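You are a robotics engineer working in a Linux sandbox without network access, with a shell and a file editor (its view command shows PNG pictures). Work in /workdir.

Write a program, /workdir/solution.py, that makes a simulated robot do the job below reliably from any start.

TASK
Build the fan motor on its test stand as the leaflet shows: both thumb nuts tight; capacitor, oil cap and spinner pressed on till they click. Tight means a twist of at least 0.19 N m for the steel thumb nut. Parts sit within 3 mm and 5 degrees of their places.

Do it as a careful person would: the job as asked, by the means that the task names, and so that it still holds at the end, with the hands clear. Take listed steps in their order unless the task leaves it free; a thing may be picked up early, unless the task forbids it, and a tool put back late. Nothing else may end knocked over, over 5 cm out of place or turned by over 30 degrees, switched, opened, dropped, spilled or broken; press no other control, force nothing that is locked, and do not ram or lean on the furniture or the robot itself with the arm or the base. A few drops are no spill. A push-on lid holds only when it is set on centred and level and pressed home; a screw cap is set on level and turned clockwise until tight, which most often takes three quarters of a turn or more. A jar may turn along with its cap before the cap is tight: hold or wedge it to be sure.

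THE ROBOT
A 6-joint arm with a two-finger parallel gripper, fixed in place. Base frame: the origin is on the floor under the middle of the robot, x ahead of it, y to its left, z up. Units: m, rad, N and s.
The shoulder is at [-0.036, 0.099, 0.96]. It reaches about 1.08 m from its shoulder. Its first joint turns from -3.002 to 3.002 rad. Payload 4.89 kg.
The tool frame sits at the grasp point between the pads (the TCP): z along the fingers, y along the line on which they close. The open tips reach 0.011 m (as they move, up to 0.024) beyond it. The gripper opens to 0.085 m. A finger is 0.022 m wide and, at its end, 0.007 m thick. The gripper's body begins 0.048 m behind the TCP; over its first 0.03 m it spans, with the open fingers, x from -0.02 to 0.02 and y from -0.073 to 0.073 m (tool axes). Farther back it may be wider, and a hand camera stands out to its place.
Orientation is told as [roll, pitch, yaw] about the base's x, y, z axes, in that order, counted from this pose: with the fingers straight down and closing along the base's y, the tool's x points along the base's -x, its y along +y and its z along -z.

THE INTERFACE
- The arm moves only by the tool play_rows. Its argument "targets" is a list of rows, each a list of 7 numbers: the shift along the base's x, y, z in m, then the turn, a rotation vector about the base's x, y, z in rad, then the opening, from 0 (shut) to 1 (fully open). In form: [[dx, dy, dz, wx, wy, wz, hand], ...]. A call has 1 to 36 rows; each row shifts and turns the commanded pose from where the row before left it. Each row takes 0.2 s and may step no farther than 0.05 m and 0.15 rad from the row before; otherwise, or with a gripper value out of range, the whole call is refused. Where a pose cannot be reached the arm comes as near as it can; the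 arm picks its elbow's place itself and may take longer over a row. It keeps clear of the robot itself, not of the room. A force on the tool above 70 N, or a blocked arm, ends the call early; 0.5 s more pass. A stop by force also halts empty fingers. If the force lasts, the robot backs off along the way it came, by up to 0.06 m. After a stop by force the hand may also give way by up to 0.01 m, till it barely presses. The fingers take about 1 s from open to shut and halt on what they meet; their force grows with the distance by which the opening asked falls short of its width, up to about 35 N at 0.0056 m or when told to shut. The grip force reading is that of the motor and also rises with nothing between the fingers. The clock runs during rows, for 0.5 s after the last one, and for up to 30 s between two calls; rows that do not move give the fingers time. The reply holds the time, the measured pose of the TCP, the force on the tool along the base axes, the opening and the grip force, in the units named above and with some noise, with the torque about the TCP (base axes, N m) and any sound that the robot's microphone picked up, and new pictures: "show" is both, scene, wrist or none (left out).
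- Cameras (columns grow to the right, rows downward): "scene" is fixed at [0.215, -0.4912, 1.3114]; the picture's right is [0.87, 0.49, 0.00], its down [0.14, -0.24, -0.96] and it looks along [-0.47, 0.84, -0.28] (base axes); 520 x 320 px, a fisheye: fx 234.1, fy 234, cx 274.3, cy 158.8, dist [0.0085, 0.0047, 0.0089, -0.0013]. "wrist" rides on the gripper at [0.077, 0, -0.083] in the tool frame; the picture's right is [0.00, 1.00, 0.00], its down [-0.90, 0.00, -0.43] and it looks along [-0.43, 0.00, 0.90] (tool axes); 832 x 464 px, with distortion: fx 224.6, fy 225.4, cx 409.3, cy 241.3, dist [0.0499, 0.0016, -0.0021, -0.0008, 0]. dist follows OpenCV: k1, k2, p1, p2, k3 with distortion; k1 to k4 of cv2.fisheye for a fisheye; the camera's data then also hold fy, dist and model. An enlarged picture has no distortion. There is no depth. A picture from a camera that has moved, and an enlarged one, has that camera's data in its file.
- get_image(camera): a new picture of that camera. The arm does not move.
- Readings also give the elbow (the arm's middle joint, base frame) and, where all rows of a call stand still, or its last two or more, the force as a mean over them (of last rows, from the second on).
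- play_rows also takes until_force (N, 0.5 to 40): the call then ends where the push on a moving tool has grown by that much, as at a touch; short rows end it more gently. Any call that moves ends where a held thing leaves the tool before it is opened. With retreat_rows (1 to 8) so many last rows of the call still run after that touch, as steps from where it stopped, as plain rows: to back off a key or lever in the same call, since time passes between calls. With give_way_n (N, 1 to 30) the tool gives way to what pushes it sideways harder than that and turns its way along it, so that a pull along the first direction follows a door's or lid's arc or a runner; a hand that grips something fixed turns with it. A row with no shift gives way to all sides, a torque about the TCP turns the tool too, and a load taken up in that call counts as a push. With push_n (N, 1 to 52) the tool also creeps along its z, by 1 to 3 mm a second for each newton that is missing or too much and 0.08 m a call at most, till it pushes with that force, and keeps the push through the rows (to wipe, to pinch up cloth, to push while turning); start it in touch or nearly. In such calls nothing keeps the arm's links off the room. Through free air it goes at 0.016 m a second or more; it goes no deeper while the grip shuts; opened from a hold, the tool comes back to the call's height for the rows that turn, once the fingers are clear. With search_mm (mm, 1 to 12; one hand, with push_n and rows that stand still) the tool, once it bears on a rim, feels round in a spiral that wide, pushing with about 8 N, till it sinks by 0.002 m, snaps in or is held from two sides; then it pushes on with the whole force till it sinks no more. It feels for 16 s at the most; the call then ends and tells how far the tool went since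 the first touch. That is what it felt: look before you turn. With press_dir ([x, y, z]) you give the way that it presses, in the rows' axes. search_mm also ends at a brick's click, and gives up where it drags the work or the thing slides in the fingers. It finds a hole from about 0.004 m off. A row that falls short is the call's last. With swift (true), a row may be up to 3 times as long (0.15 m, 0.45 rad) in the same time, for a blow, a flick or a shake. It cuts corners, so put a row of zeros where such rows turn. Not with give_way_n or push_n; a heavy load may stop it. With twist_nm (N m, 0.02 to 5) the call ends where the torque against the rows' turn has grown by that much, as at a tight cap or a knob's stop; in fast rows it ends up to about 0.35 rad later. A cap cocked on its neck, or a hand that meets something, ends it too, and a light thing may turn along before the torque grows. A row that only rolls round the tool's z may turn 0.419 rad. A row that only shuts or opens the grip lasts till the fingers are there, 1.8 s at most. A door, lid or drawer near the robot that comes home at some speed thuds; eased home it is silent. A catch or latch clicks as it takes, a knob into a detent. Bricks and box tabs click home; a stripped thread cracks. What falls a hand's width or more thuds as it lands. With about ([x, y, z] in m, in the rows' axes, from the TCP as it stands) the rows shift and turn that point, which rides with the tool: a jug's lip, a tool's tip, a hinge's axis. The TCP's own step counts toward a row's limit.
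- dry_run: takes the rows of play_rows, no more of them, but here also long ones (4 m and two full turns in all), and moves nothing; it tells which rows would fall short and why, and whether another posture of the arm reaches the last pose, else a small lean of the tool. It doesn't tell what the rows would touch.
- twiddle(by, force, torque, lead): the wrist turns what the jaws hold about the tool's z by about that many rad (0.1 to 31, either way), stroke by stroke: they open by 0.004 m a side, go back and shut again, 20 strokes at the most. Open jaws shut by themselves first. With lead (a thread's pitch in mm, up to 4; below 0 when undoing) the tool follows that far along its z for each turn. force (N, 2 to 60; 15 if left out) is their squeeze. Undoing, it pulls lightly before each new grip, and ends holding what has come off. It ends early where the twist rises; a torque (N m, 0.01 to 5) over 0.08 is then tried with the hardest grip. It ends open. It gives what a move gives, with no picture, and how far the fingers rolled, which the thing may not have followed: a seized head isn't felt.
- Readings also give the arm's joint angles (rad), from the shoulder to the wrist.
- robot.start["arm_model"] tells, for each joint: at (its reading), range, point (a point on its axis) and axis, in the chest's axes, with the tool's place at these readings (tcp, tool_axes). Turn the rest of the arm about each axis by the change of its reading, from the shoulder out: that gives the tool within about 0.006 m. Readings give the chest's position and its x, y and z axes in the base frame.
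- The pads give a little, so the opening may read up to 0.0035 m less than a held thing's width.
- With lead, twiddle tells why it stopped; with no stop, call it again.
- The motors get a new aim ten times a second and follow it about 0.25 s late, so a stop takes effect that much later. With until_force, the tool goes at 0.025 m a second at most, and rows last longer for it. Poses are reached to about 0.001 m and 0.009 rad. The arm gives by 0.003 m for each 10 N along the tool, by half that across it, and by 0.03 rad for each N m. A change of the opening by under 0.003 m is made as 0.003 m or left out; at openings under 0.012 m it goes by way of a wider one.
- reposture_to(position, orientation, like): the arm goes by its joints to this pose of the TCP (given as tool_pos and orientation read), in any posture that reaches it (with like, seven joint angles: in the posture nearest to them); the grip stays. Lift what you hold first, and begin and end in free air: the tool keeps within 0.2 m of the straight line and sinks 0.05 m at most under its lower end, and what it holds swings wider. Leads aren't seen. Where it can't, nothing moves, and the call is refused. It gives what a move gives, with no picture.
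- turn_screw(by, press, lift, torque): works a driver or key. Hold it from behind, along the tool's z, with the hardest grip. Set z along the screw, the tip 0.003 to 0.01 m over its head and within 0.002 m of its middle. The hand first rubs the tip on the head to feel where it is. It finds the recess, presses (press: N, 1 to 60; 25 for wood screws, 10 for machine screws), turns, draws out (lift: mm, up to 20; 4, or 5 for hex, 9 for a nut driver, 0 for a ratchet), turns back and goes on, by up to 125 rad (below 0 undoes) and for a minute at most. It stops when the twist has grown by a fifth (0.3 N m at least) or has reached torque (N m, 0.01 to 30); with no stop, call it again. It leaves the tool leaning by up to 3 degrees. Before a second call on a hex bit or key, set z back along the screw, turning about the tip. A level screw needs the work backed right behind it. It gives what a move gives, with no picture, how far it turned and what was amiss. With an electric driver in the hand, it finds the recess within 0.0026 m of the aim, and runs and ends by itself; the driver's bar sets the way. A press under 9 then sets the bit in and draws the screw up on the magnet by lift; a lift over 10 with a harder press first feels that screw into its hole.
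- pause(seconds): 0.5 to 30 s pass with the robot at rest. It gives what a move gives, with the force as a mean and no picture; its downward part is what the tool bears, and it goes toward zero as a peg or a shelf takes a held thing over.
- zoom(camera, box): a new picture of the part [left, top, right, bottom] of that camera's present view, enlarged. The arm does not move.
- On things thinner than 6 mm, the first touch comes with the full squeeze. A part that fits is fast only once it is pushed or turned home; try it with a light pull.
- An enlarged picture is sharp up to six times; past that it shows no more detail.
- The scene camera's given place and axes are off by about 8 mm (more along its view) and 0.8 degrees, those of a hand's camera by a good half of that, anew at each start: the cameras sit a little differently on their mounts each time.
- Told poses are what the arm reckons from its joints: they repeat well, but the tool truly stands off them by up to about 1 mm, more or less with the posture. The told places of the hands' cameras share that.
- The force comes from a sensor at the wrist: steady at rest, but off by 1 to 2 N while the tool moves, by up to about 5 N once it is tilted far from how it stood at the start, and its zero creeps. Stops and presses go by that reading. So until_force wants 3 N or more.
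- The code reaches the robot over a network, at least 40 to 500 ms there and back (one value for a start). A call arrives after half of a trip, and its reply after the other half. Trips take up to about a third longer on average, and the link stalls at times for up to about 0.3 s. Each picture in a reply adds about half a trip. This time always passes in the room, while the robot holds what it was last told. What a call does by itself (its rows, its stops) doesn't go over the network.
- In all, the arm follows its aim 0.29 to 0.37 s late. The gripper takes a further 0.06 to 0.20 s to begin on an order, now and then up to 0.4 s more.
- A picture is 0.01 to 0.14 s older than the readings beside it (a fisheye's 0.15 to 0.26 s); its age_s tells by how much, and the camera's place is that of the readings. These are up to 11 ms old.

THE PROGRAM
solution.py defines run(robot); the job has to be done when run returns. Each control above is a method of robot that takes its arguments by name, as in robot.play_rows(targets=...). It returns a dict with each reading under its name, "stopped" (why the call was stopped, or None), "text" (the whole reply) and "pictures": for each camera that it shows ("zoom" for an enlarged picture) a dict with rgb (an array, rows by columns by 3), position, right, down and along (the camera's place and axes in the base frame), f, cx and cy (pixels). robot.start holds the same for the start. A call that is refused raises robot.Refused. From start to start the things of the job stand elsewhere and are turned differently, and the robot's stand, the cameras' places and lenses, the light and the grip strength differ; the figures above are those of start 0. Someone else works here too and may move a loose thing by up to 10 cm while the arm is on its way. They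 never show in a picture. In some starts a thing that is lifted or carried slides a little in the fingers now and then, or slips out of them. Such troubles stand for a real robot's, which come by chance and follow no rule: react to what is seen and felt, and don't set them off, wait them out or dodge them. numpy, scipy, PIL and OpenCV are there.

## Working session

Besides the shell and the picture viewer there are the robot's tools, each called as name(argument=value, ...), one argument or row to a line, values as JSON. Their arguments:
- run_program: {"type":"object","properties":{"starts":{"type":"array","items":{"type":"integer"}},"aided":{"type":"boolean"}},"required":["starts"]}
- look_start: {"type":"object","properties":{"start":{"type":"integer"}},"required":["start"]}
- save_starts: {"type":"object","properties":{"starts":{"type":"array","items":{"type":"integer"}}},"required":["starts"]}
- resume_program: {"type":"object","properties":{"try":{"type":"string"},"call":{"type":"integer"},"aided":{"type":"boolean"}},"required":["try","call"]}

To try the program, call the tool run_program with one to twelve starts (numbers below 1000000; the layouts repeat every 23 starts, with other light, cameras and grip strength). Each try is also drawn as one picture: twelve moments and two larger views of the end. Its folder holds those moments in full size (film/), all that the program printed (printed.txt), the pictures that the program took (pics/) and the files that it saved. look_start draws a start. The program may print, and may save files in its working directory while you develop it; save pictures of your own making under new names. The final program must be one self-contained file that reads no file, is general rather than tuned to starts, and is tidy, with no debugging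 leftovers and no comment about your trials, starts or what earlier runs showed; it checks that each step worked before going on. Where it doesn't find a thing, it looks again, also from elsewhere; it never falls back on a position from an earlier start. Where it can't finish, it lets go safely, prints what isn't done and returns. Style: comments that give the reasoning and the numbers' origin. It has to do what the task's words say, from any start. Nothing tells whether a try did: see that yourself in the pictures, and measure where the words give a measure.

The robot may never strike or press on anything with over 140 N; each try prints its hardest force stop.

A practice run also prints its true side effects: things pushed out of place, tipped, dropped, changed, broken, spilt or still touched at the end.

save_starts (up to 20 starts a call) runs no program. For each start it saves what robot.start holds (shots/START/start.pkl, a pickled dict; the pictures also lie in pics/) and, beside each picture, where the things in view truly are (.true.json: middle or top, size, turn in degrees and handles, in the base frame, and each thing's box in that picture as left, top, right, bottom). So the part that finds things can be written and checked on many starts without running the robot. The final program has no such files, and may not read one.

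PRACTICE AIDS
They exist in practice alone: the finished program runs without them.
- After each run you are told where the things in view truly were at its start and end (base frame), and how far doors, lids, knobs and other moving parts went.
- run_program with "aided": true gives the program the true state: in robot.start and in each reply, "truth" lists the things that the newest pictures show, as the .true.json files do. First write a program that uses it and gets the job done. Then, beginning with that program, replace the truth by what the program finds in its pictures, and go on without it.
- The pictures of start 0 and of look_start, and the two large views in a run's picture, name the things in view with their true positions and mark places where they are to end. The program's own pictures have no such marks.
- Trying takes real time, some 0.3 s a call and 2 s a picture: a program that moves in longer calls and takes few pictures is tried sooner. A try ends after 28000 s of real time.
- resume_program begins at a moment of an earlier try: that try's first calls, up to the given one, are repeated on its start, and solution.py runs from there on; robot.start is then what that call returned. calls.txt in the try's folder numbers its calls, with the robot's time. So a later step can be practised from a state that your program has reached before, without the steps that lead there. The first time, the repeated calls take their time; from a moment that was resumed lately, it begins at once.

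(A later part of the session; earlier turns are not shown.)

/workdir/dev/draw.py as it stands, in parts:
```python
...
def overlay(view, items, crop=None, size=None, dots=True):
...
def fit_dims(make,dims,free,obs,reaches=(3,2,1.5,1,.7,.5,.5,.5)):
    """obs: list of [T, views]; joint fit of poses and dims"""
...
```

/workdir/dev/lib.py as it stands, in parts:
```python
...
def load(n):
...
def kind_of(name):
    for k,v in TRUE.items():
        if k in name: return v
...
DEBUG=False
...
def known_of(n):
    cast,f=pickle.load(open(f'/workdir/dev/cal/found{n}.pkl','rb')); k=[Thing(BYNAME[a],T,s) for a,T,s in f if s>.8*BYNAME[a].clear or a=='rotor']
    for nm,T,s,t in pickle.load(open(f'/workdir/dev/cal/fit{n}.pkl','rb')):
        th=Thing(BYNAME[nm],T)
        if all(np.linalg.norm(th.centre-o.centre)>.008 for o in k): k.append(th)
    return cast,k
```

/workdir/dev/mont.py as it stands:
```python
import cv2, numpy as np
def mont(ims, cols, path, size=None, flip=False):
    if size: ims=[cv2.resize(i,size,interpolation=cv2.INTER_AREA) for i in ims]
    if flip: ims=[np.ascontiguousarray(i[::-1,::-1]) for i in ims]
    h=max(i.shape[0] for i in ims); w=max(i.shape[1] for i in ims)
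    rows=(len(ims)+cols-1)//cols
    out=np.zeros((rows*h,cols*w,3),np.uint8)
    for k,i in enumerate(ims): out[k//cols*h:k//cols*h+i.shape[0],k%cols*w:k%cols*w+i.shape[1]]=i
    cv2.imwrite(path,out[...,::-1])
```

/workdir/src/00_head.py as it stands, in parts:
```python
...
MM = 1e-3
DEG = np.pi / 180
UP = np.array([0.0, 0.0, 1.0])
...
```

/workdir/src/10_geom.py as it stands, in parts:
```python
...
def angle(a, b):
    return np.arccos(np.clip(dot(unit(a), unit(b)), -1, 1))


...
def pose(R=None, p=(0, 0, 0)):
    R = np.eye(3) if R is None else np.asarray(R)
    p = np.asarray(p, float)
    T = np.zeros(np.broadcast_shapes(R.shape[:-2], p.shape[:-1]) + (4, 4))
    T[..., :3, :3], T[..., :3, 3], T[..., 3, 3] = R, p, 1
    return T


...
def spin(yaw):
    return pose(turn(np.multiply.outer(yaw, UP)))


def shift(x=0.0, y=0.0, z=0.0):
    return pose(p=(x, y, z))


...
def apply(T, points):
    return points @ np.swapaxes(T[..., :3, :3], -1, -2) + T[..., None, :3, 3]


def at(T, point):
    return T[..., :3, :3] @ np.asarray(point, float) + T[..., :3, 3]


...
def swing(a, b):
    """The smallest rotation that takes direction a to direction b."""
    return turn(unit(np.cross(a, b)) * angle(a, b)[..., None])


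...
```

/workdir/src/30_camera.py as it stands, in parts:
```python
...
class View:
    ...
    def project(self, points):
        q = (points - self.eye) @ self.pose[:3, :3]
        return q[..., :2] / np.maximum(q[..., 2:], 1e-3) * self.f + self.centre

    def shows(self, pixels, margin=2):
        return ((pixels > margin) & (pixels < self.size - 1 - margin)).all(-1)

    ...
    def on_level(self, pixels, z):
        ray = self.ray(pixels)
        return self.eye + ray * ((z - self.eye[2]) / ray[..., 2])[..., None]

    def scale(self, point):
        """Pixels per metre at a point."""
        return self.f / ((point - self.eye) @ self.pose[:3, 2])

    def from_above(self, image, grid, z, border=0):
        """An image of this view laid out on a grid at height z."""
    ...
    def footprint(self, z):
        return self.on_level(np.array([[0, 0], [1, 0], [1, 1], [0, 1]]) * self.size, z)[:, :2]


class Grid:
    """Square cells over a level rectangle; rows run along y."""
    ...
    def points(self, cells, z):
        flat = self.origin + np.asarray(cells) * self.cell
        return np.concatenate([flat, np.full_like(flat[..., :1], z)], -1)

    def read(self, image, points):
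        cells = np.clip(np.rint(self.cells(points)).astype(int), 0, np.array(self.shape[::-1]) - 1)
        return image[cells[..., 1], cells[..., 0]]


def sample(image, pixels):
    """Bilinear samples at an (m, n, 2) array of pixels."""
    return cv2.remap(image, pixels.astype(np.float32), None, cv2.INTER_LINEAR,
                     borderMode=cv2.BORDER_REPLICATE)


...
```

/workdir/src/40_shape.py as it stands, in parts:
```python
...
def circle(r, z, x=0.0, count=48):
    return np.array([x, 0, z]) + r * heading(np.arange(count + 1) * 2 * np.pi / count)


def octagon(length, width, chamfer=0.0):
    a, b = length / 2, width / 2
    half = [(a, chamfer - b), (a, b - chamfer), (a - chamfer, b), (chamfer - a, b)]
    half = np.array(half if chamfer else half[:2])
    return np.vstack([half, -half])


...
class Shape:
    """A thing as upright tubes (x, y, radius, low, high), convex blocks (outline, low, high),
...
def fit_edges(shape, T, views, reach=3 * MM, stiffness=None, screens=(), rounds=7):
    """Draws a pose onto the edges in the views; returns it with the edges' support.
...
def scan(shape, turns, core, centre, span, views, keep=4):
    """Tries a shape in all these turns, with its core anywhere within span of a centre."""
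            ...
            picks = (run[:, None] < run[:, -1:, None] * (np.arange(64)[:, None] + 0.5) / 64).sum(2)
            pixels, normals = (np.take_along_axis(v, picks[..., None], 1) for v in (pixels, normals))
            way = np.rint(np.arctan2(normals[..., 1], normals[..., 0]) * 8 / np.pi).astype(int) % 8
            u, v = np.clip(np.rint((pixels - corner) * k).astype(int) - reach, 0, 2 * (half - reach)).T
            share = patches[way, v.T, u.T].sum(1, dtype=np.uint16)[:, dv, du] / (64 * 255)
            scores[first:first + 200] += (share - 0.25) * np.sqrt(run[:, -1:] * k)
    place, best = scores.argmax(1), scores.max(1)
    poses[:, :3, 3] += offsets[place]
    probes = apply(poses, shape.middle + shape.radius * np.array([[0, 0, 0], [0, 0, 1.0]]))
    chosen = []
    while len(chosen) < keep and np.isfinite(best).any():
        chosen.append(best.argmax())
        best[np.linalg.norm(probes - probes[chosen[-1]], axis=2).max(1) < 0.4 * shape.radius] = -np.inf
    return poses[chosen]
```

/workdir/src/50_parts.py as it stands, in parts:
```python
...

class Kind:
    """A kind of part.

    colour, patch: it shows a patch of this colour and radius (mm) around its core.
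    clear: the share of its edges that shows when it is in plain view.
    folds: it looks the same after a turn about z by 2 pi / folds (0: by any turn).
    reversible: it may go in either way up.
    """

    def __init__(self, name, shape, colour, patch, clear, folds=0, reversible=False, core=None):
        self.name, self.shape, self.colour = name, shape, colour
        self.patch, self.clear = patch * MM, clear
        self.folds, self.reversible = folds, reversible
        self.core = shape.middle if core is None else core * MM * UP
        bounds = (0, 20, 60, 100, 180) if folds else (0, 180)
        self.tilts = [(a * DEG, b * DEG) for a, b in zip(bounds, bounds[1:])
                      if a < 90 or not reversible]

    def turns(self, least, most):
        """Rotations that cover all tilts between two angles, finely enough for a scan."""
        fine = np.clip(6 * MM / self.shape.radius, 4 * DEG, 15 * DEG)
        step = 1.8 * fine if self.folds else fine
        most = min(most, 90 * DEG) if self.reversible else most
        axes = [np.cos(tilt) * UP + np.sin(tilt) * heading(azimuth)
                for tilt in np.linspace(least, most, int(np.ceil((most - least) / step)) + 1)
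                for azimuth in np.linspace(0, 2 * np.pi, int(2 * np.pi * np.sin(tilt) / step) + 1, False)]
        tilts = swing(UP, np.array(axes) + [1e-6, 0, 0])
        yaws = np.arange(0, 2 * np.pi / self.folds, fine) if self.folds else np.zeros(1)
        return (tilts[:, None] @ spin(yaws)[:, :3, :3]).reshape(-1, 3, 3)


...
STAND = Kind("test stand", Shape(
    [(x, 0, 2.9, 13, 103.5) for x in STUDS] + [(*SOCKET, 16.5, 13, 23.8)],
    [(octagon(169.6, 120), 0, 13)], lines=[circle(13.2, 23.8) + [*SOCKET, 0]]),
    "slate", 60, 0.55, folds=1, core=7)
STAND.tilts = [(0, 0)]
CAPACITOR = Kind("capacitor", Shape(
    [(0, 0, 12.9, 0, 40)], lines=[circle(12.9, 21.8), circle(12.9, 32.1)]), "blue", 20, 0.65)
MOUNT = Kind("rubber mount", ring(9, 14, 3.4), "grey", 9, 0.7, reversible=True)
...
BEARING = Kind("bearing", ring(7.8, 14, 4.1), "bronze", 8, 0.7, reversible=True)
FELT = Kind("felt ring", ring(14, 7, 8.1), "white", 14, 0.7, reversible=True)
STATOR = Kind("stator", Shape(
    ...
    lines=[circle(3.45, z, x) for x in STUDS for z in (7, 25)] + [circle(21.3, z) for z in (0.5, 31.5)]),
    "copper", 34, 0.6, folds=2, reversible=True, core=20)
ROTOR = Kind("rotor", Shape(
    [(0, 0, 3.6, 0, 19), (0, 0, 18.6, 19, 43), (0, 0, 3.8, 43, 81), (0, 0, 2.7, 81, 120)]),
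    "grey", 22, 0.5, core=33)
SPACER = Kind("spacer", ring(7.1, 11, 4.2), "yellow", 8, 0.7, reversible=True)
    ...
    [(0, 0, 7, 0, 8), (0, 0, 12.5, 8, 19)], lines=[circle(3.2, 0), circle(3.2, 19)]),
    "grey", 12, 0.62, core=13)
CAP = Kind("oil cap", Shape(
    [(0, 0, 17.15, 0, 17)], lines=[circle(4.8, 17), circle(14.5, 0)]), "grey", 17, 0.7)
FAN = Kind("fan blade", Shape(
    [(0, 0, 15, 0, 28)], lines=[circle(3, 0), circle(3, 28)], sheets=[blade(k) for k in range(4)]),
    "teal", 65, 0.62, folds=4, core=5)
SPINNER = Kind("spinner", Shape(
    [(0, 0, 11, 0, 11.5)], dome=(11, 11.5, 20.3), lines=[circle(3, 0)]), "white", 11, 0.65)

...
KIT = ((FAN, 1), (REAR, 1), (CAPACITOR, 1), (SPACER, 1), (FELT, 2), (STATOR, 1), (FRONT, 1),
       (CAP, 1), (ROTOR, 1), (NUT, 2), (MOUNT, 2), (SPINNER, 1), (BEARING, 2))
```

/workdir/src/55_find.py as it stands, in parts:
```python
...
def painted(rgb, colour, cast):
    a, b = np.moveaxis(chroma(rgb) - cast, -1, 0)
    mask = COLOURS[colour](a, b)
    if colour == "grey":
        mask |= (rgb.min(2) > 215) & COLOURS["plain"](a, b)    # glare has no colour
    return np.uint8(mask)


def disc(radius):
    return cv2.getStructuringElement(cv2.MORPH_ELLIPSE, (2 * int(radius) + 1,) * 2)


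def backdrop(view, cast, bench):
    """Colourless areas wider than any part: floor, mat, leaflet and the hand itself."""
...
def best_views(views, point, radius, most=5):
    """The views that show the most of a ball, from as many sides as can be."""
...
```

View /workdir/pics/v.png

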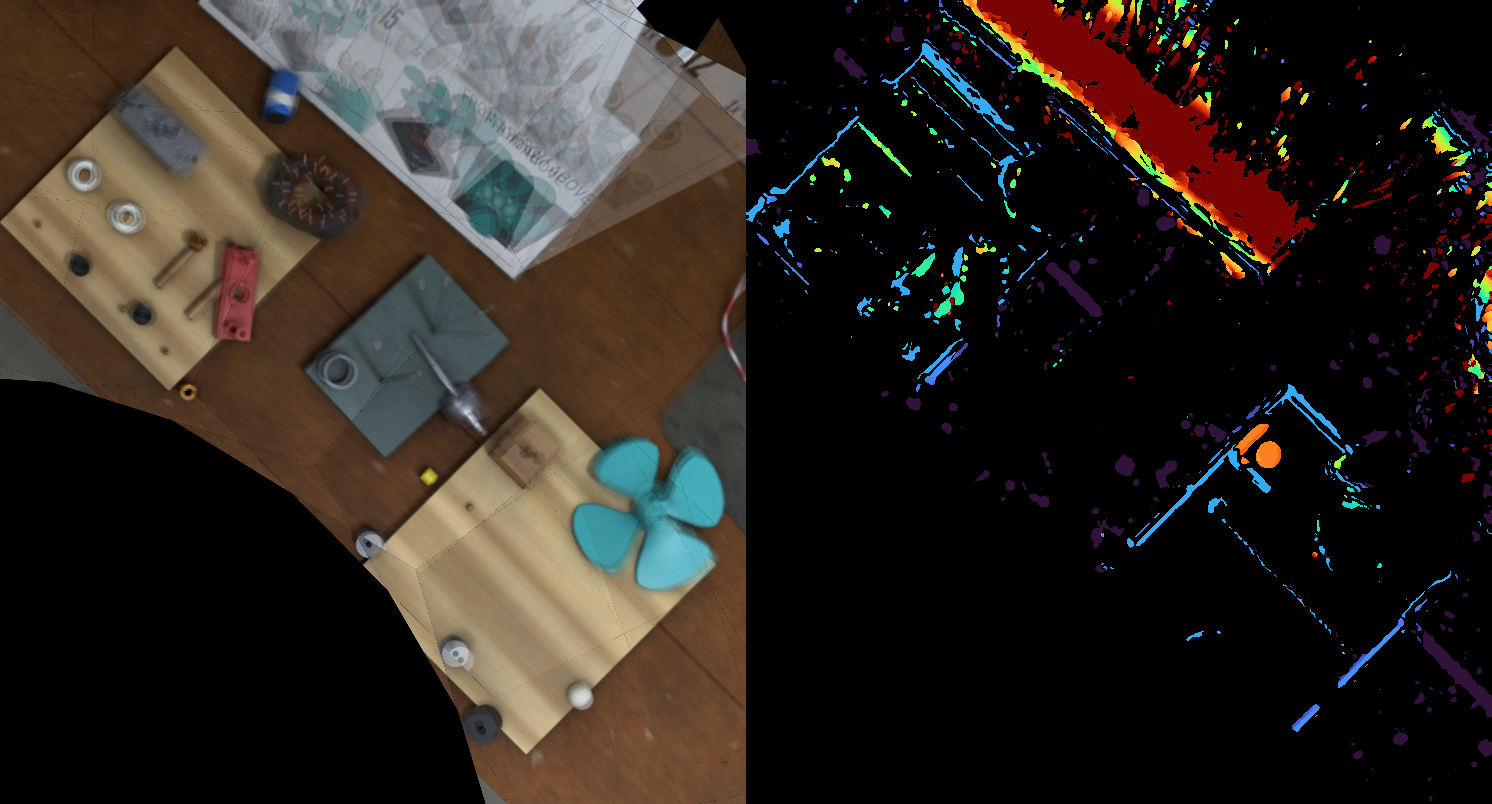

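```bash
cd /workdir && cat > dev/t14.py <<'E'
from draw import *
acc={0:[],1:[]}; poses={}
for n in range(23):
    d=load(n); cast,known=known_of(n); vs=d['survey']
    grid=Grid([0,0],[1.2,1.2],2*MM); z=d['z']+.009
    seen=sum(np.float32(v.from_above(np.ones(v.rgb.shape[:2],np.uint8),grid,z)) for v in vs)
    m=np.uint8(sum(np.float32(v.from_above(painted(v.rgb,'pine',cast),grid,z)) for v in vs)>.5*seen+.01)
    m=cv2.morphologyEx(m,cv2.MORPH_OPEN,disc(3))
    cs=sorted(cv2.findContours(m,0,1)[0],key=cv2.contourArea)[-2:]
    rs=sorted([cv2.minAreaRect(c) for c in cs],key=lambda r:r[0][0]-r[0][1]); line=''
    for k,(c,wh,a) in enumerate(rs):
        while a>0: a-=90; wh=wh[::-1]
        T=shift(*grid.points(c,d['z']))@spin(a*DEG)
        S=Shape(blocks=[(octagon(*((240,250),(250,270))[k]),0,9)])
        T,s=fit_edges(S,T,vs,10*MM,np.diag([30,30,1e4,1e4,1e4,3]),rounds=9); poses[n,k]=T
        line+=' | %s %s %.0f s%.2f'%(T[:2,3].round(3),np.array(wh).round()*2,np.arctan2(T[1,0],T[0,0])/DEG,s)
        P=apply(T,np.stack(np.meshgrid(np.arange(-300,300)*.0005,np.arange(300,-300,-1)*.0005,[.016]),-1).reshape(-1,3)).reshape(600,600,3)
        best=np.full((600,600),9.); im=np.zeros((600,600,3),np.uint8)
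        for v in vs:
            px=v.project(P); w=np.where(v.shows(px),angle(v.eye-P,UP),9); sel=w<best; best[sel]=w[sel]; im[sel]=sample(v.rgb,px)[sel]
        acc[k].append(im)
    print(n,line)
pickle.dump(poses,open('dev/boards.pkl','wb'))
ims=[cv2.resize(np.uint8(np.clip(np.median(acc[k],0)*1.3,0,255)),(900,900),interpolation=cv2.INTER_CUBIC) for k in (0,1)]
for im in ims:
    for t in range(0,900,30): cv2.line(im,(t,0),(t,8+8*(t%150==0)),(255,255,255)); cv2.line(im,(0,t),(8+8*(t%150==0),t),(255,255,255))
mont(ims,2,'pics/v.png')
E
export OMP_NUM_THREADS=1 OPENBLAS_NUM_THREADS=1; python3 dev/t14.py; grep -ho '"name": "[^"]*"' shots/*/pics/*.true.json | sort | uniq -c | sort -rn | tail -12
```

```text
0  | [0.362 0.788] [244. 252.] -40 s0.56 | [0.741 0.398] [252. 270.] -45 s0.54
1  | [0.359 0.713] [242. 248.] -45 s0.63 | [0.723 0.359] [250. 268.] -45 s0.61
2  | [0.432 0.714] [244. 250.] -45 s0.65 | [0.793 0.362] [250. 272.] -41 s0.66
3  | [0.289 0.786] [242. 248.] -45 s0.59 | [0.656 0.434] [252. 270.] -50 s0.60
4  | [0.361 0.787] [242. 248.] -45 s0.62 | [0.722 0.425] [250. 270.] -43 s0.62
5  | [0.326 0.678] [242. 248.] -45 s0.65 | [0.687 0.324] [252. 270.] -45 s0.68
6  | [0.29  0.715] [244. 248.] -45 s0.52 | [0.651 0.361] [252. 268.] -45 s0.54
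7  | [0.29  0.856] [242. 250.] -45 s0.67 | [0.651 0.502] [250. 276.] -45 s0.61
8  | [0.433 0.715] [242. 250.] -45 s0.64 | [0.809 0.321] [252. 270.] -40 s0.64
9  | [0.288 0.785] [242. 248.] -45 s0.59 | [0.649 0.432] [250. 270.] -45 s0.62
10  | [0.359 0.715] [242. 248.] -45 s0.54 | [0.72  0.361] [250. 268.] -45 s0.58
11  | [0.466 0.749] [242. 250.] -45 s0.55 | [0.829 0.38 ] [258. 126.] -46 s0.21
12  | [0.36  0.713] [244. 248.] -45 s0.60 | [0.729 0.372] [252. 270.] -44 s0.63
13  | [0.361 0.643] [242. 248.] -45 s0.59 | [0.722 0.275] [250. 270.] -43 s0.56
14  | [0.396 0.679] [242. 248.] -45 s0.65 | [0.765 0.335] [252. 270.] -46 s0.62
15  | [0.36  0.784] [242. 248.] -45 s0.60 | [0.721 0.43 ] [250. 270.] -45 s0.62
16  | [0.327 0.821] [242. 252.] -45 s0.67 | [0.7   0.478] [252. 272.] -41 s0.66
17  | [0.325 0.681] [242. 248.] -45 s0.72 | [0.686 0.327] [250. 268.] -45 s0.55
18  | [0.291 0.785] [242. 250.] -45 s0.63 | [0.652 0.431] [248. 272.] -45 s0.62
19  | [0.36  0.786] [242. 252.] -45 s0.62 | [0.721 0.423] [252. 272.] -46 s0.61
20  | [0.252 0.746] [240. 248.] -45 s0.56 | [0.605 0.382] [252. 270.] -43 s0.63
21  | [0.356 0.787] [244. 250.] -48 s0.56 | [0.722 0.431] [250. 272.] -45 s0.57
22  | [0.292 0.714] [242. 248.] -45 s0.59 | [0.652 0.36 ] [252. 268.] -45 s0.60
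     86 "name": "rubber mount"
     46 "name": "wound stator"
     46 "name": "teal fan blade"
     46 "name": "silver front bracket"
     46 "name": "red rear bracket"
     46 "name": "motor test stand"
     46 "name": "cage rotor"
     44 "name": "black oil cap"
     40 "name": "yellow spacer"
     12 "name": "cream spinner"
      4 "name": "blue run capacitor"
      2 "name": "stator board"
```

View /workdir/pics/v.png

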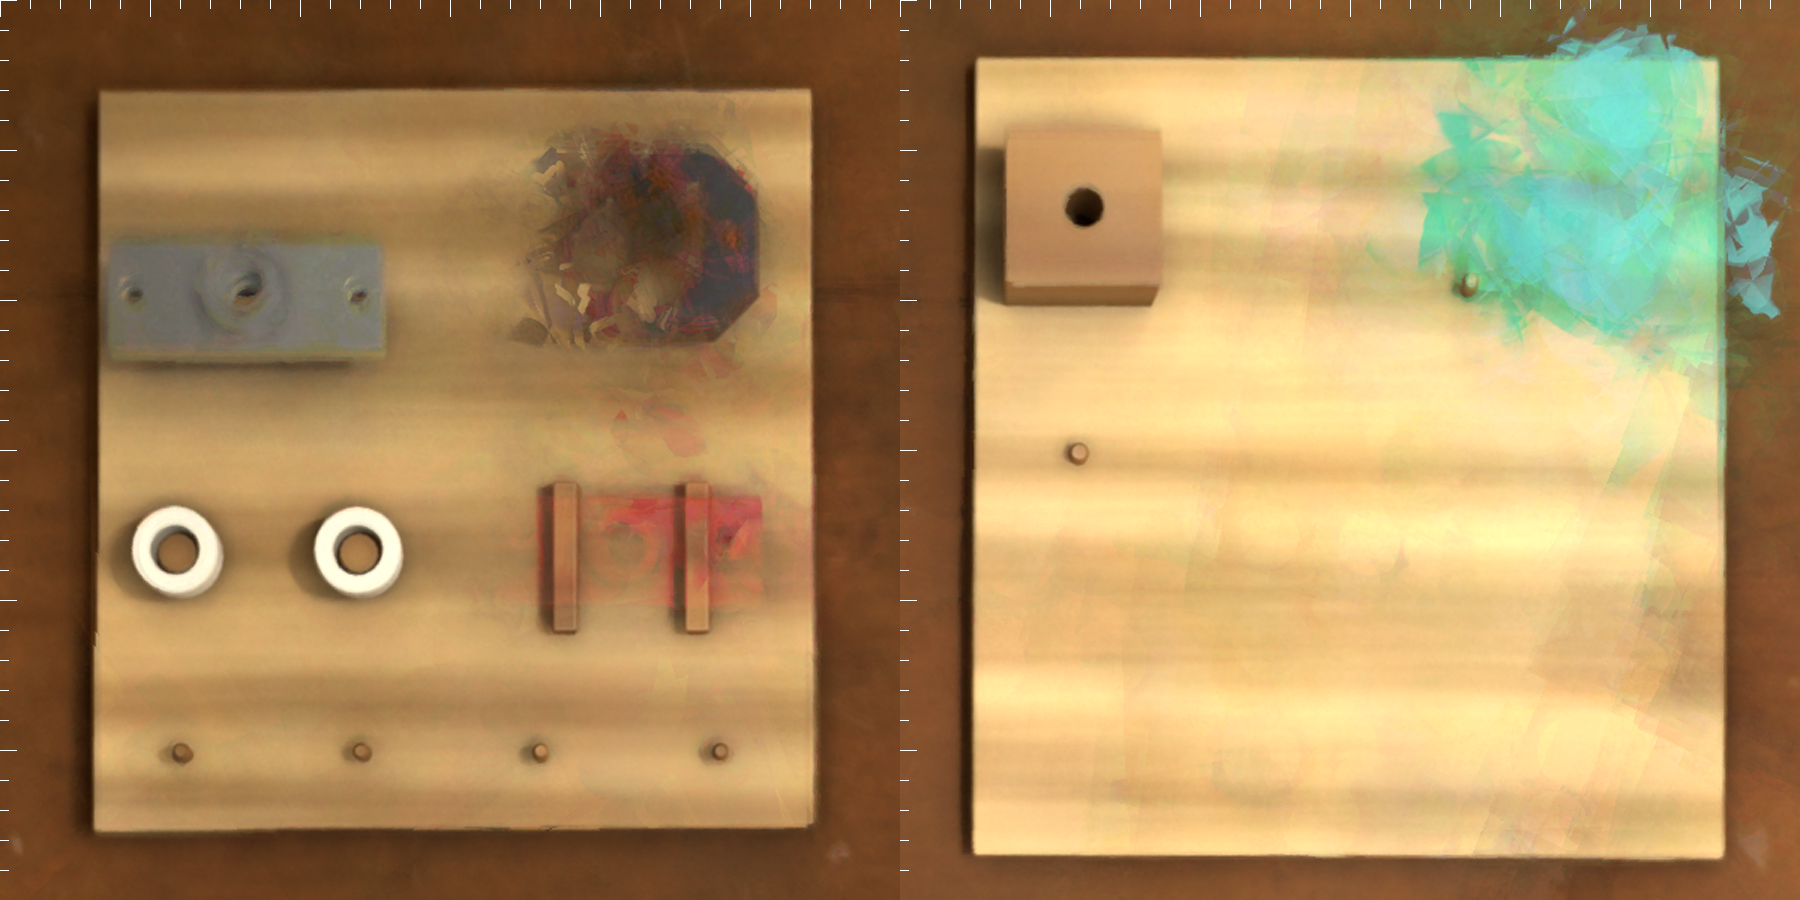

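```bash
cd /workdir
cat > dev/t15.py <<'E'
from draw import *
poses=pickle.load(open('dev/boards.pkl','rb'))
L=lambda a,b,py,pr,ph,px,r1,r2,ry,rw,rl,rh:Shape([(px+x,py,pr,9,ph) for x in(-90,-30,30,90)],[(octagon(a,b),0,9)]+[(octagon(rw,rl)+[x,ry],9,rh) for x in(r1,r2)])
R=lambda a,b,x,y,w,h,hr,x1,y1,r1,h1,x2,y2,r2,h2:Shape([(x1,y1,r1,9,h1),(x2,y2,r2,9,h2)],[(octagon(a,b),0,9),(octagon(w,w)+[x,y],9,h)],lines=[circle(hr,h)+[x,y,0]])
ds=[load(n) for n in (0,1,4,7,8,14,18)]; ims=[]
for k,mk,dims in ((0,L,dict(a=240,b=247,py=-100,pr=2.5,ph=17,px=0,r1=38,r2=82,ry=-35.5,rw=8,rl=50,rh=16)),(1,R,dict(a=250,b=268,x=-89,y=74,w=50,h=31,hr=6,x1=-90.5,y1=-1,r1=3,h1=17,x2=39,y2=55,r2=2.5,h2=19))):
    obs=[[poses[n,k],d['survey']+[l['view'] for l in d['log'] if l.get('thing')]] for n,d in zip((0,1,4,7,8,14,18),ds)]
    dims=fit_dims(mk,dims,list(dims),obs,(2.5,2,1.5,1.5,1,1,.7)); print({a:round(float(b),1) for a,b in dims.items()},[round((o[0][2,3]-d['z'])/MM,1) for o,d in zip(obs,ds)])
    S=mk(**dims)
    for o in obs[:2]:
        c=at(o[0],[.03,-.06,0] if k==0 else [-.05,.05,0]); ims.append(overlay(best_views(o[1][:19],c,.05)[0],[(S,o[0])],(c,.09),470))
mont(ims,4,'pics/v2.png')
E
export OMP_NUM_THREADS=1 OPENBLAS_NUM_THREADS=1; python3 dev/t15.py; ls runs/010_start0/film | head -20; python3 - <<'E'
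import cv2,glob,numpy as np,sys
sys.path.insert(0,'dev'); from mont import mont
f=sorted(glob.glob('runs/010_start0/film/*')); print(cv2.imread(f[0]).shape)
mont([cv2.imread(x)[...,::-1] for x in (f[2],f[4],f[7],f[9])],2,'pics/v.png')
E
```

```text
{'a': 240.0, 'b': 249.6, 'py': -100.1, 'pr': 2.2, 'ph': 17.0, 'px': 0.3, 'r1': 38.1, 'r2': 82.1, 'ry': -34.9, 'rw': 8.0, 'rl': 49.4, 'rh': 16.1} [np.float64(-0.2), np.float64(-0.8), np.float64(-1.0), np.float64(-0.5), np.float64(-0.6), np.float64(-0.7), np.float64(-0.9)]
{'a': 249.4, 'b': 268.0, 'x': -89.9, 'y': 75.8, 'w': 49.8, 'h': 30.5, 'hr': 6.5, 'x1': -90.1, 'y1': 0.5, 'r1': 3.1, 'h1': 17.0, 'x2': 39.9, 'y2': 55.7, 'r2': 2.7, 'h2': 19.5} [np.float64(0.1), np.float64(-0.0), np.float64(-0.2), np.float64(-0.2), np.float64(-0.1), np.float64(-0.2), np.float64(0.1)]
00_0s.png
01_12s.png
02_22s.png
03_36s.png
04_49s.png
05_67s.png
06_79s.png
07_89s.png
08_99s.png
09_112s.png
10_127s.png
11_139s.png
(400, 640, 3)
```

View /workdir/pics/v.png

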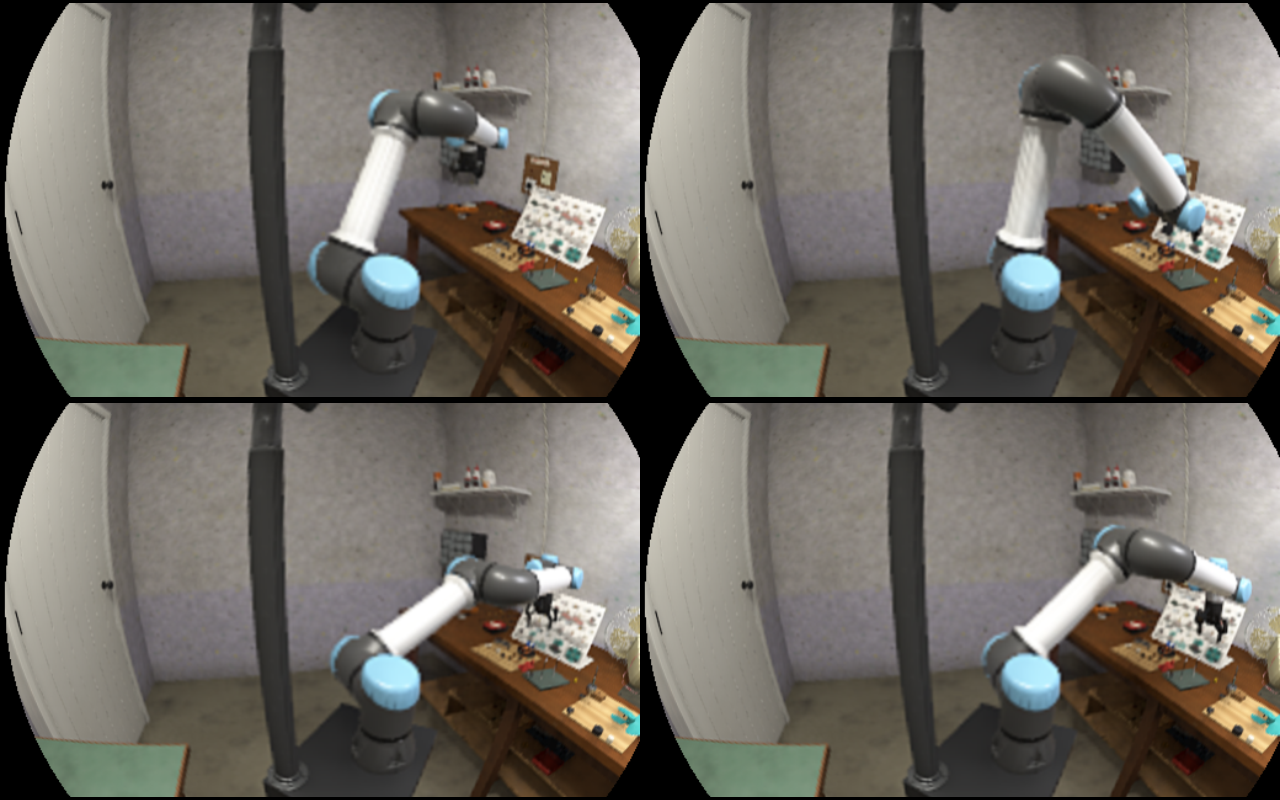

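```bash
cd /workdir && cat > src/55_find.py <<'E'
# ------------------------------------------------------------- finding parts
# A colour is told by a = log(red / green) and b = log(green / blue). Shade hardly changes
# them, and a colour cast only shifts them; they are shifted back until felt is at (0, 0).

BENCH_COLOUR = np.array([0.40, 0.43])
STAND_COLOUR = np.array([-0.13, -0.03])
COLOURS = {
    "slate": lambda a, b: (abs(a + 0.135) < 0.05) & (abs(b + 0.03) < 0.065),
    "grey": lambda a, b: (abs(a + 0.005) < 0.075) & (abs(b + 0.105) < 0.09),
    "white": lambda a, b: (abs(a) < 0.07) & (abs(b - 0.02) < 0.085),
    "red": lambda a, b: (a > 0.45) & (b < 0.25 * a),
    "teal": lambda a, b: (a < -0.3) & (abs(b + 0.05) < 0.15),
    "blue": lambda a, b: b < -0.3,
    "yellow": lambda a, b: (abs(a - 0.15) < 0.19) & (b > a + 0.45),
    "bronze": lambda a, b: (a > 0.25) & (b > a + 0.19) & (b < a + 0.7),
    "copper": lambda a, b: (a > 0.5) & (b > 0.55 * a) & (b < a + 0.2),
    "pine": lambda a, b: (abs(a - 0.16) < 0.1) & (abs(b - 0.27) < 0.15),
    "wood": lambda a, b: (a > 0.085) & (b > 0.45 * a + 0.08),
}


def chroma(rgb):
    tone = np.log(cv2.GaussianBlur(rgb.astype(np.float32), (0, 0), 1.3) + 8)
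    return tone[..., :2] - tone[..., 1:]


def cast_by_bench(pictures):
    """The colour cast, from the commonest brown in some pictures: that of the bench top."""
    colours = np.vstack([chroma(rgb)[::4, ::4].reshape(-1, 2) for rgb in pictures])
    middle = BENCH_COLOUR + [0.05, 0.12]    # workshop light is warm
    for radius in (0.2, 0.15, 0.1):
        near = np.linalg.norm(colours - middle, axis=1) < radius
        middle = np.median(colours[near], axis=0) if near.any() else middle
    return middle - BENCH_COLOUR


def cast_by_stand(views, stand):
    """The colour cast, more exactly, from the stand's plain plate."""
    spots = apply(stand, np.mgrid[-70:71:10, -45:46:10, 13:14].reshape(3, -1).T * MM)
    seen = [sample(chroma(view.rgb), view.project(spots)[None])[0][view.shows(view.project(spots))]
            for view in views]
    return np.median(np.vstack(seen), axis=0) - STAND_COLOUR


def paints(rgb, cast):
    """For each colour, the pixels that have it. Glare has no colour: it is steel or pale pine."""
    a, b = np.moveaxis(chroma(rgb) - cast, -1, 0)
    masks = {name: np.uint8(test(a, b)) for name, test in COLOURS.items()}
    masks["grey"] |= (rgb.min(2) > 240) | (rgb.min(2) > 215) & masks["white"]
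    pale = (rgb[..., 0] > 235) & (b > 0.12)
    masks["pine"] |= pale
    masks["ground"] = masks["wood"] | masks["slate"] | pale
    return masks


def disc(radius):
    return cv2.getStructuringElement(cv2.MORPH_ELLIPSE, (2 * int(radius) + 1,) * 2)


def silhouette(view, points, grow):
    """The pixels that a thing covers, from the points of its skin."""
    mask = np.zeros(view.rgb.shape[:2], np.uint8)
    pixels = view.project(points)
    shown = view.shows(pixels, 0)
    if shown.any():
        u, v = np.rint(pixels[shown]).astype(int).T
        mask[v, u] = 1
        mask = cv2.dilate(mask, disc((grow + 1.3 * MM) * view.scale(points[shown].mean(0))))
    return mask


def best_views(views, point, radius, most=5):
    """The views that show the most of a ball, from as many sides as can be."""
    def margin(view):
        pixel = view.project(point)
        return min(*pixel, *(view.size - pixel)) / abs(view.scale(point)) / radius

    left, chosen = sorted((v for v in views if margin(v) > 0.3), key=margin, reverse=True), []
    while left and len(chosen) < most:
        chosen.append(max(left, key=lambda v: min(margin(v), 1) * min(
            [angle(v.eye - point, other.eye - point) for other in chosen] + [0.5])))
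        left.remove(chosen[-1])
    return chosen


class Thing:
    """A part, a board or the stand, where it is."""

    def __init__(self, kind, T, support=1.0):
        self.kind, self.pose, self.support = kind, T, support

    @property
    def centre(self):
        return at(self.pose, self.kind.core)

    @property
    def skin(self):
        return apply(self.pose, self.kind.shape.skin)


def screens(point, radius, things):
    """The things that may hide something of this radius at this point."""
    return [(t.kind.shape, t.pose) for t in things if t.kind not in BOARDS and np.linalg.norm(
        at(t.pose, t.kind.shape.middle) - point) < t.kind.shape.radius + radius + 0.02]


class Search:
    """Looks for parts in a set of views: colour proposes a place, and edges decide."""

    def __init__(self, views, bench, cast, known=()):
        self.views, self.bench, self.known = views, bench, []
        corners = np.vstack([view.footprint(bench) for view in views])
        middle = np.median(corners, axis=0)
        self.grid = Grid(np.maximum(corners.min(0), middle - 0.65),
                         np.minimum(corners.max(0), middle + 0.65), 2 * MM)
        self.paint = {view: paints(view.rgb, cast) for view in views}
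        self.taken = {view: np.zeros(view.rgb.shape[:2], np.uint8) for view in views}
        for thing in known:
            self.add(thing)
        self.backdrop = {view: self.wide_areas(view) for view in views}

    def add(self, thing):
        """Takes a thing as known. Parts may lie on a board, the stand's plate or the fan."""
        self.known.append(thing)
        if thing.kind not in (FAN, *BOARDS):
            skin = thing.skin[thing.kind.shape.skin[:, 2] > (15 * MM if thing.kind is STAND else -1)]
            for view in self.views:
                self.taken[view] |= silhouette(view, skin, 1 * MM)

    def wide_areas(self, view):
        """What is not wood and is wider than any part: floor, mat, leaflet, the hand itself."""
        cell = 3 * MM * view.scale(view.on_level(view.size / 2, self.bench))
        other = 1 - (self.paint[view]["ground"] | self.taken[view])
        other = cv2.resize(np.float32(other), None, fx=1 / cell, fy=1 / cell, interpolation=cv2.INTER_AREA)
        wide = np.uint8(cv2.GaussianBlur(other * (1 - cv2.resize(
            self.paint[view]["teal"], other.shape[::-1])), (0, 0), 8) > 0.66)
        joined = cv2.morphologyEx(np.uint8(other > 0.5), cv2.MORPH_OPEN, disc(1))
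        for _ in range(24):
            wide = cv2.dilate(wide, np.ones((3, 3))) & joined
        return cv2.resize(cv2.dilate(wide, disc(1)), tuple(view.size), interpolation=cv2.INTER_NEAREST)

    def share(self, masks, z):
        """For each cell at height z, the share of the views in which it is marked."""
        seen, marked = np.zeros((2, *self.grid.shape), np.float32)
        for view, mask in zip(self.views, masks):
            flat = view.from_above(mask + 1, self.grid, z)
            seen += flat > 0
            marked += flat > 1
        return marked / (seen + 0.5) * (seen > 1)

    def seeds(self, kind):
        """Places where the views agree on a patch of the part's colour and size, clearest first."""
        masks = [self.paint[view][kind.colour] & ~self.taken[view] for view in self.views]
        if kind.colour in ("grey", "white"):
            masks = [mask & ~self.backdrop[view] for view, mask in zip(self.views, masks)]
        levels = self.bench + np.arange(8, 12 if kind.fixed else 64, 4) * MM
        sigma, strength = 0.6 * kind.patch / self.grid.cell, []
        for z in levels:
            agreed = self.share(masks, z) ** 2
            strength.append(cv2.GaussianBlur(agreed, (0, 0), sigma)
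                            - cv2.GaussianBlur(agreed, (0, 0), 2 * sigma))
        level, best = np.argmax(strength, axis=0), np.max(strength, axis=0)
        peaks = (best == cv2.dilate(best, np.ones((2 * int(1.5 * sigma) + 1,) * 2))) & (best > 0.004)
        return [self.grid.points([u, v], levels[level[v, u]])
                for v, u in sorted(np.argwhere(peaks), key=lambda cell: -best[tuple(cell)])]

    def stands_out(self, thing, views):
        """Whether a thing shows its colour, and the bench or something known shows around it."""
        contrast, ground = [], []
        for view in views:
            inner = silhouette(view, thing.skin, 0) > self.taken[view]
            outer = silhouette(view, thing.skin, 7 * MM) > silhouette(view, thing.skin, 2 * MM)
            if inner.any() and outer.any():
                paint = self.paint[view]
                contrast.append(paint[thing.kind.colour][inner].mean() - paint[thing.kind.colour][outer].mean())
                ground.append((paint["ground"] | paint["teal"] | self.taken[view])[outer].mean())
        return len(ground) > 0 and np.mean(contrast) > 0.06 and np.mean(ground) > 0.35

    def settle(self, kind, T, views):
        """Fits a rough pose; what nearly stands upright is also tried as standing quite upright."""
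        shape, hiding = kind.shape, screens(at(T, kind.core), kind.shape.radius, self.known)
        reach = max(2 * MM, shape.radius / 14)
        things = []
        if not kind.fixed:
            things.append(Thing(kind, *fit_edges(shape, T, views, reach, screens=hiding)))
            T = things[0].pose
        if angle(T[:3, 2], UP) < kind.vague:
            T = pose(swing(T[:3, 2], UP) @ T[:3, :3], at(T, kind.core)) @ shift(*-kind.core)
            level = np.diag([30, 30, 30, 1e5, 1e5, 2.0])
            if kind.fixed:
                T[2, 3], level[2, 2] = self.bench, 1e5
            T, support = fit_edges(shape, T, views, reach, level, hiding)
            things.append(Thing(kind, T, support + 0.03))
        return [t for t in things if -2 * MM < t.skin[:, 2].min() - self.bench < 32 * MM]

    def recognise(self, kind, seed, tilts, guesses=()):
        """The best pose of a kind of part near a seed, or None."""
        views = best_views(self.views, seed, kind.patch, 9 if kind.fixed else 5)
        if len(views) < 2:
            return None
        poses = list(guesses)
        for least, most in tilts:
            poses += list(scan(kind.shape, kind.turns(least, most), kind.core,
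                               seed - min(0.25 * kind.patch, 8 * MM) * UP, 4 * MM + 0.4 * kind.patch,
                               views, 4 if most or kind.fixed else 1))
        best = max((thing for T in poses for thing in self.settle(kind, T, views)),
                   key=lambda thing: thing.support, default=None)
        if DEBUG and best: print('   ', kind.name, np.round(np.array(tilts)/DEG).ravel(), seed.round(3), round(best.support, 2), self.stands_out(best, views))
        if best and best.support > 0.55 * kind.clear and self.stands_out(best, views):
            return best
        return None

    def find(self, kind, count, thorough):
        """Up to count parts of a kind: only clear ones, or else the best at any tilt."""
        seeds, found = self.seeds(kind), []
        for tilts in kind.tilts if thorough else kind.tilts[:1]:
            for seed in seeds[:count + (3 if kind.folds else 6)]:
                thing = self.recognise(kind, seed, tilts)
                if thing is None:
                    continue
                rivals = [t for t in found if np.linalg.norm(t.centre - thing.centre) < kind.patch]
                if all(rival.support < thing.support for rival in rivals):
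                    found = [t for t in found if t not in rivals] + [thing]
                found.sort(key=lambda t: -t.support)
                if len(found) >= count and found[count - 1].support > kind.clear:
                    return found[:count]
        return [thing for thing in found if thorough or thing.support > kind.clear][:count]

    def complete(self, wanted):
        """Adds what is lacking of (kind, count) pairs. Doubtful things are left till the end,
        when everything that they might be taken for is known."""
        for thorough in (False, True):
            for kind, count in wanted:
                lacking = count - sum(thing.kind is kind for thing in self.known)
                for thing in self.find(kind, lacking, thorough) if lacking > 0 else ():
                    self.add(thing)


E
python3 - <<'E'
s=open('src/40_shape.py').read()
s=s.replace("np.array([[0, 0, 0], [0, 0, 1.0]]))","np.array([[0, 0, 0], [1, 0, 0], [0, 0, 1]]))")
open('src/40_shape.py','w').write(s)
s=open('src/50_parts.py').read()
a=s.index("class Kind"); b=s.index("    def turns")
s=s[:a]+'''class Kind:
    """A kind of part.

    colour, patch: it shows a patch of this colour and radius (mm) around its core.
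    clear: the share of its edges that shows at least when it is in plain view.
    folds: it looks the same after a turn about z by 2 pi / folds (0: by any turn).
    reversible: it may go in either way up. fixed: it stands flat on the bench.
    vague: by how many degrees the pictures may mislead about its tilt.
    """

    def __init__(self, name, shape, colour, patch, clear, folds=0, reversible=False, fixed=False,
                 core=None, vague=2.5):
        self.name, self.shape, self.colour = name, shape, colour
        self.patch, self.clear, self.vague = patch * MM, clear, vague * DEG
        self.folds, self.reversible, self.fixed = folds, reversible, fixed
        self.core = shape.middle if core is None else core * MM * UP
        # Ranges of tilt, in lots; the likelier lots are searched first.
        if fixed:
            lots = [[(0, 0)]]
        elif folds:
            lots = [[(0, 20)], [(20, 60)], [(60, 100)]] + [[(100, 180)]] * (not reversible)
        else:
            lots = [[(0, 0), (0, 180)]]
        self.tilts = [np.array(lot) * DEG for lot in lots]

'''+s[b:]
s=s.replace('''    "slate", 60, 0.55, folds=1, core=7)
STAND.tilts = [(0, 0)]
''','''    "slate", 60, 0.58, folds=1, fixed=True, core=4)
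# The two boards that the parts are laid out on, with their pegs, rails, posts and block.
BOARDS = (
    Kind("stator board", Shape(
        [(x, -100, 2.5, 9, 17) for x in (-90, -30, 30, 90)] + [(x, -35, 7, 9, 15) for x in (-90, -30)],
        [(octagon(240, 249.6), 0, 9)] + [(octagon(8, 50) + (x, -35), 9, 16) for x in (38, 82)]),
        "pine", 90, 0.5, folds=1, fixed=True, core=2),
    Kind("rotor board", Shape(
        [(-90, 0.5, 3, 9, 17), (40, 55.5, 2.7, 9, 19.5)],
        [(octagon(249.6, 269), 0, 9), (octagon(50, 50) + (-90, 76), 9, 30.5)],
        lines=[circle(6.5, 30.5) + (-90, 76, 0)]), "pine", 90, 0.5, folds=1, fixed=True, core=2))
''')
s=s.replace('"white", 11, 0.65)','"white", 11, 0.62,\n    vague=22)').replace('"white", 14, 0.7,','"white", 14, 0.8,').replace('"blue", 20, 0.65','"blue", 20, 0.58').replace('folds=2, reversible=True, core=20','folds=2, reversible=True, core=20').replace('"copper", 34, 0.6','"copper", 34, 0.55').replace('"grey", 22, 0.5','"grey", 22, 0.47').replace('"grey", 12, 0.62','"grey", 12, 0.68').replace('"grey", 17, 0.7','"grey", 17, 0.75')
open('src/50_parts.py','w').write(s)
E
cat > dev/t10.py <<'E'
from draw import *
import lib
lib.DEBUG='-v' in sys.argv
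bp=pickle.load(open('dev/boards.pkl','rb'))
for n in [int(a) for a in sys.argv[1:] if a!='-v']:
    d=load(n); vs=d['survey']; fits=pickle.load(open(f'dev/cal/fit{n}.pkl','rb')); t0=time.time(); rep=[]
    S=Search(vs,d['z'],cast_by_bench([v.rgb for v in vs])); S.complete([(STAND,1)]); c2=cast_by_stand(vs,S.known[0].pose)
    S=Search(vs,d['z'],c2,S.known); S.complete([(b,1) for b in BOARDS]); t1=time.time(); S.complete(KIT); known=S.known
    for K,cnt in KIT:
        if sum(t.kind is K for t in known)<cnt: rep.append('MISSING '+K.name)
    for K,T,t in [(kind_of(t['name']),T,t) for nm,T,s,t in fits]+[(BOARDS[k],bp[n,k],None) for k in (0,1)]:
        c=[th for th in known if th.kind is K]
        if not c: rep.append('no '+K.name); continue
        th=min(c,key=lambda th:np.linalg.norm(th.centre-at(T,K.core))); e=np.linalg.norm(th.centre-at(T,K.core))/MM; a=angle(T[:3,2-2*K.fixed],th.pose[:3,2-2*K.fixed])/DEG
        if K.reversible: a=min(a,180-a)
        if K is SPINNER: a=abs(angle(th.pose[:3,2],UP)/DEG-t['tilt']); e=max(0,e-4)
        if e>2 or a>4: rep.append('%s e%.1f a%.0f s%.2f'%(K.name,e,a,th.support))
    print(n,'t',round(t1-t0),round(time.time()-t1),' '.join('%s%d'%(t.kind.name.split()[-1][:3],100*t.support) for t in known if t.support<t.kind.clear+.03),rep,flush=True)
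    pickle.dump((c2,[(t.kind.name,t.pose,t.support) for t in known]),open(f'dev/cal/found{n}.pkl','wb'))
E
echo "BYNAME.update({b.name:b for b in BOARDS})" >> dev/lib.py
export OMP_NUM_THREADS=1 OPENBLAS_NUM_THREADS=1; python3 -m cProfile -o /tmp/p dev/t10.py 0 -v; python3 -c "
import pstats; pstats.Stats('/tmp/p').sort_stats('tottime').print_stats(12)" | tail -16 | cut -c1-130
```

```text
    test stand [0. 0.] [0.537 0.608 0.769] 0.74 True
    stator board [0. 0.] [0.687 0.4   0.769] 0.27 True
    stator board [0. 0.] [0.329 0.752 0.769] 0.24 True
    rotor board [0. 0.] [0.687 0.4   0.769] 0.37 True
    rotor board [0. 0.] [0.329 0.752 0.769] 0.26 True
    stator board [0. 0.] [0.687 0.4   0.769] 0.27 True
    stator board [0. 0.] [0.329 0.752 0.769] 0.24 True
    rotor board [0. 0.] [0.687 0.4   0.769] 0.37 True
    rotor board [0. 0.] [0.329 0.752 0.769] 0.26 True
    fan blade [ 0. 20.] [0.815 0.376 0.777] 0.76 True
    red bracket [ 0. 20.] [0.439 0.676 0.773] 0.77 True
    capacitor [  0.   0.   0. 180.] [0.479 0.932 0.781] 0.62 True
    spacer [  0.   0.   0. 180.] [0.665 0.634 0.773] 0.79 True
    felt ring [  0.   0.   0. 180.] [0.317 0.778 0.781] 0.93 True
    felt ring [  0.   0.   0. 180.] [0.271 0.82  0.781] 0.93 True
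    stator [ 0. 20.] [0.449 0.79  0.801] 0.64 True
    silver bracket [ 0. 20.] [0.349 0.86  0.789] 0.71 True
    oil cap [  0.   0.   0. 180.] [0.665 0.294 0.785] 0.83 True
    rotor [  0.   0.   0. 180.] [0.689 0.514 0.813] 0.49 True
    thumb nut [  0.   0.   0. 180.] [0.647 0.48  0.789] 0.76 True
    thumb nut [  0.   0.   0. 180.] [0.581 0.378 0.789] 0.71 True
    rubber mount [  0.   0.   0. 180.] [0.419 0.74  0.781] 0.79 True
    rubber mount [  0.   0.   0. 180.] [0.339 0.738 0.781] 0.8 True
    spinner [  0.   0.   0. 180.] [0.697 0.26  0.781] 0.69 True
    bearing [  0.   0.   0. 180.] [0.395 0.768 0.773] 0.78 True
    bearing [  0.   0.   0. 180.] [0.375 0.726 0.773] 0.7 True
    bearing [  0.   0.   0. 180.] [1.031 0.574 0.769] 0.31 False
    bearing [  0.   0.   0. 180.] [0.375 0.726 0.773] 0.7 True
    bearing [  0.   0.   0. 180.] [1.031 0.574 0.769] 0.31 False
0 t 18 35 boa36 rot49 bea69 ['no stator board', 'rotor board e41.0 a180 s0.37']

   ncalls  tottime  percall  cumtime  percall filename:lineno(function)
     3819    8.613    0.002    8.613    0.002 {warpPerspective}
      659    4.424    0.007    4.424    0.007 {GaussianBlur}
    95035    4.068    0.000    4.068    0.000 {method 'reduce' of 'numpy.ufunc' objects}
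    10598    3.680    0.000    5.633    0.001 /workdir/src/40_shape.py:95(hides)
      201    2.836    0.014   11.984    0.060 /workdir/src/55_find.py:142(share)
       61    2.380    0.039   10.234    0.168 /workdir/src/40_shape.py:210(scan)
     6937    1.751    0.000    1.751    0.000 {method 'argmax' of 'numpy.ndarray' objects}
    17568    1.614    0.000    1.629    0.000 /workdir/src/30_camera.py:29(project)
     6685    1.555    0.000    5.198    0.001 /workdir/src/40_shape.py:130(nearest_edge)
      217    1.364    0.006   18.081    0.083 /workdir/src/40_shape.py:150(fit_edges)
    25617    1.308    0.000    1.406    0.000 /workdir/src/10_geom.py:45(apply)
     3903    1.205    0.000    1.205    0.000 {dilate}
```

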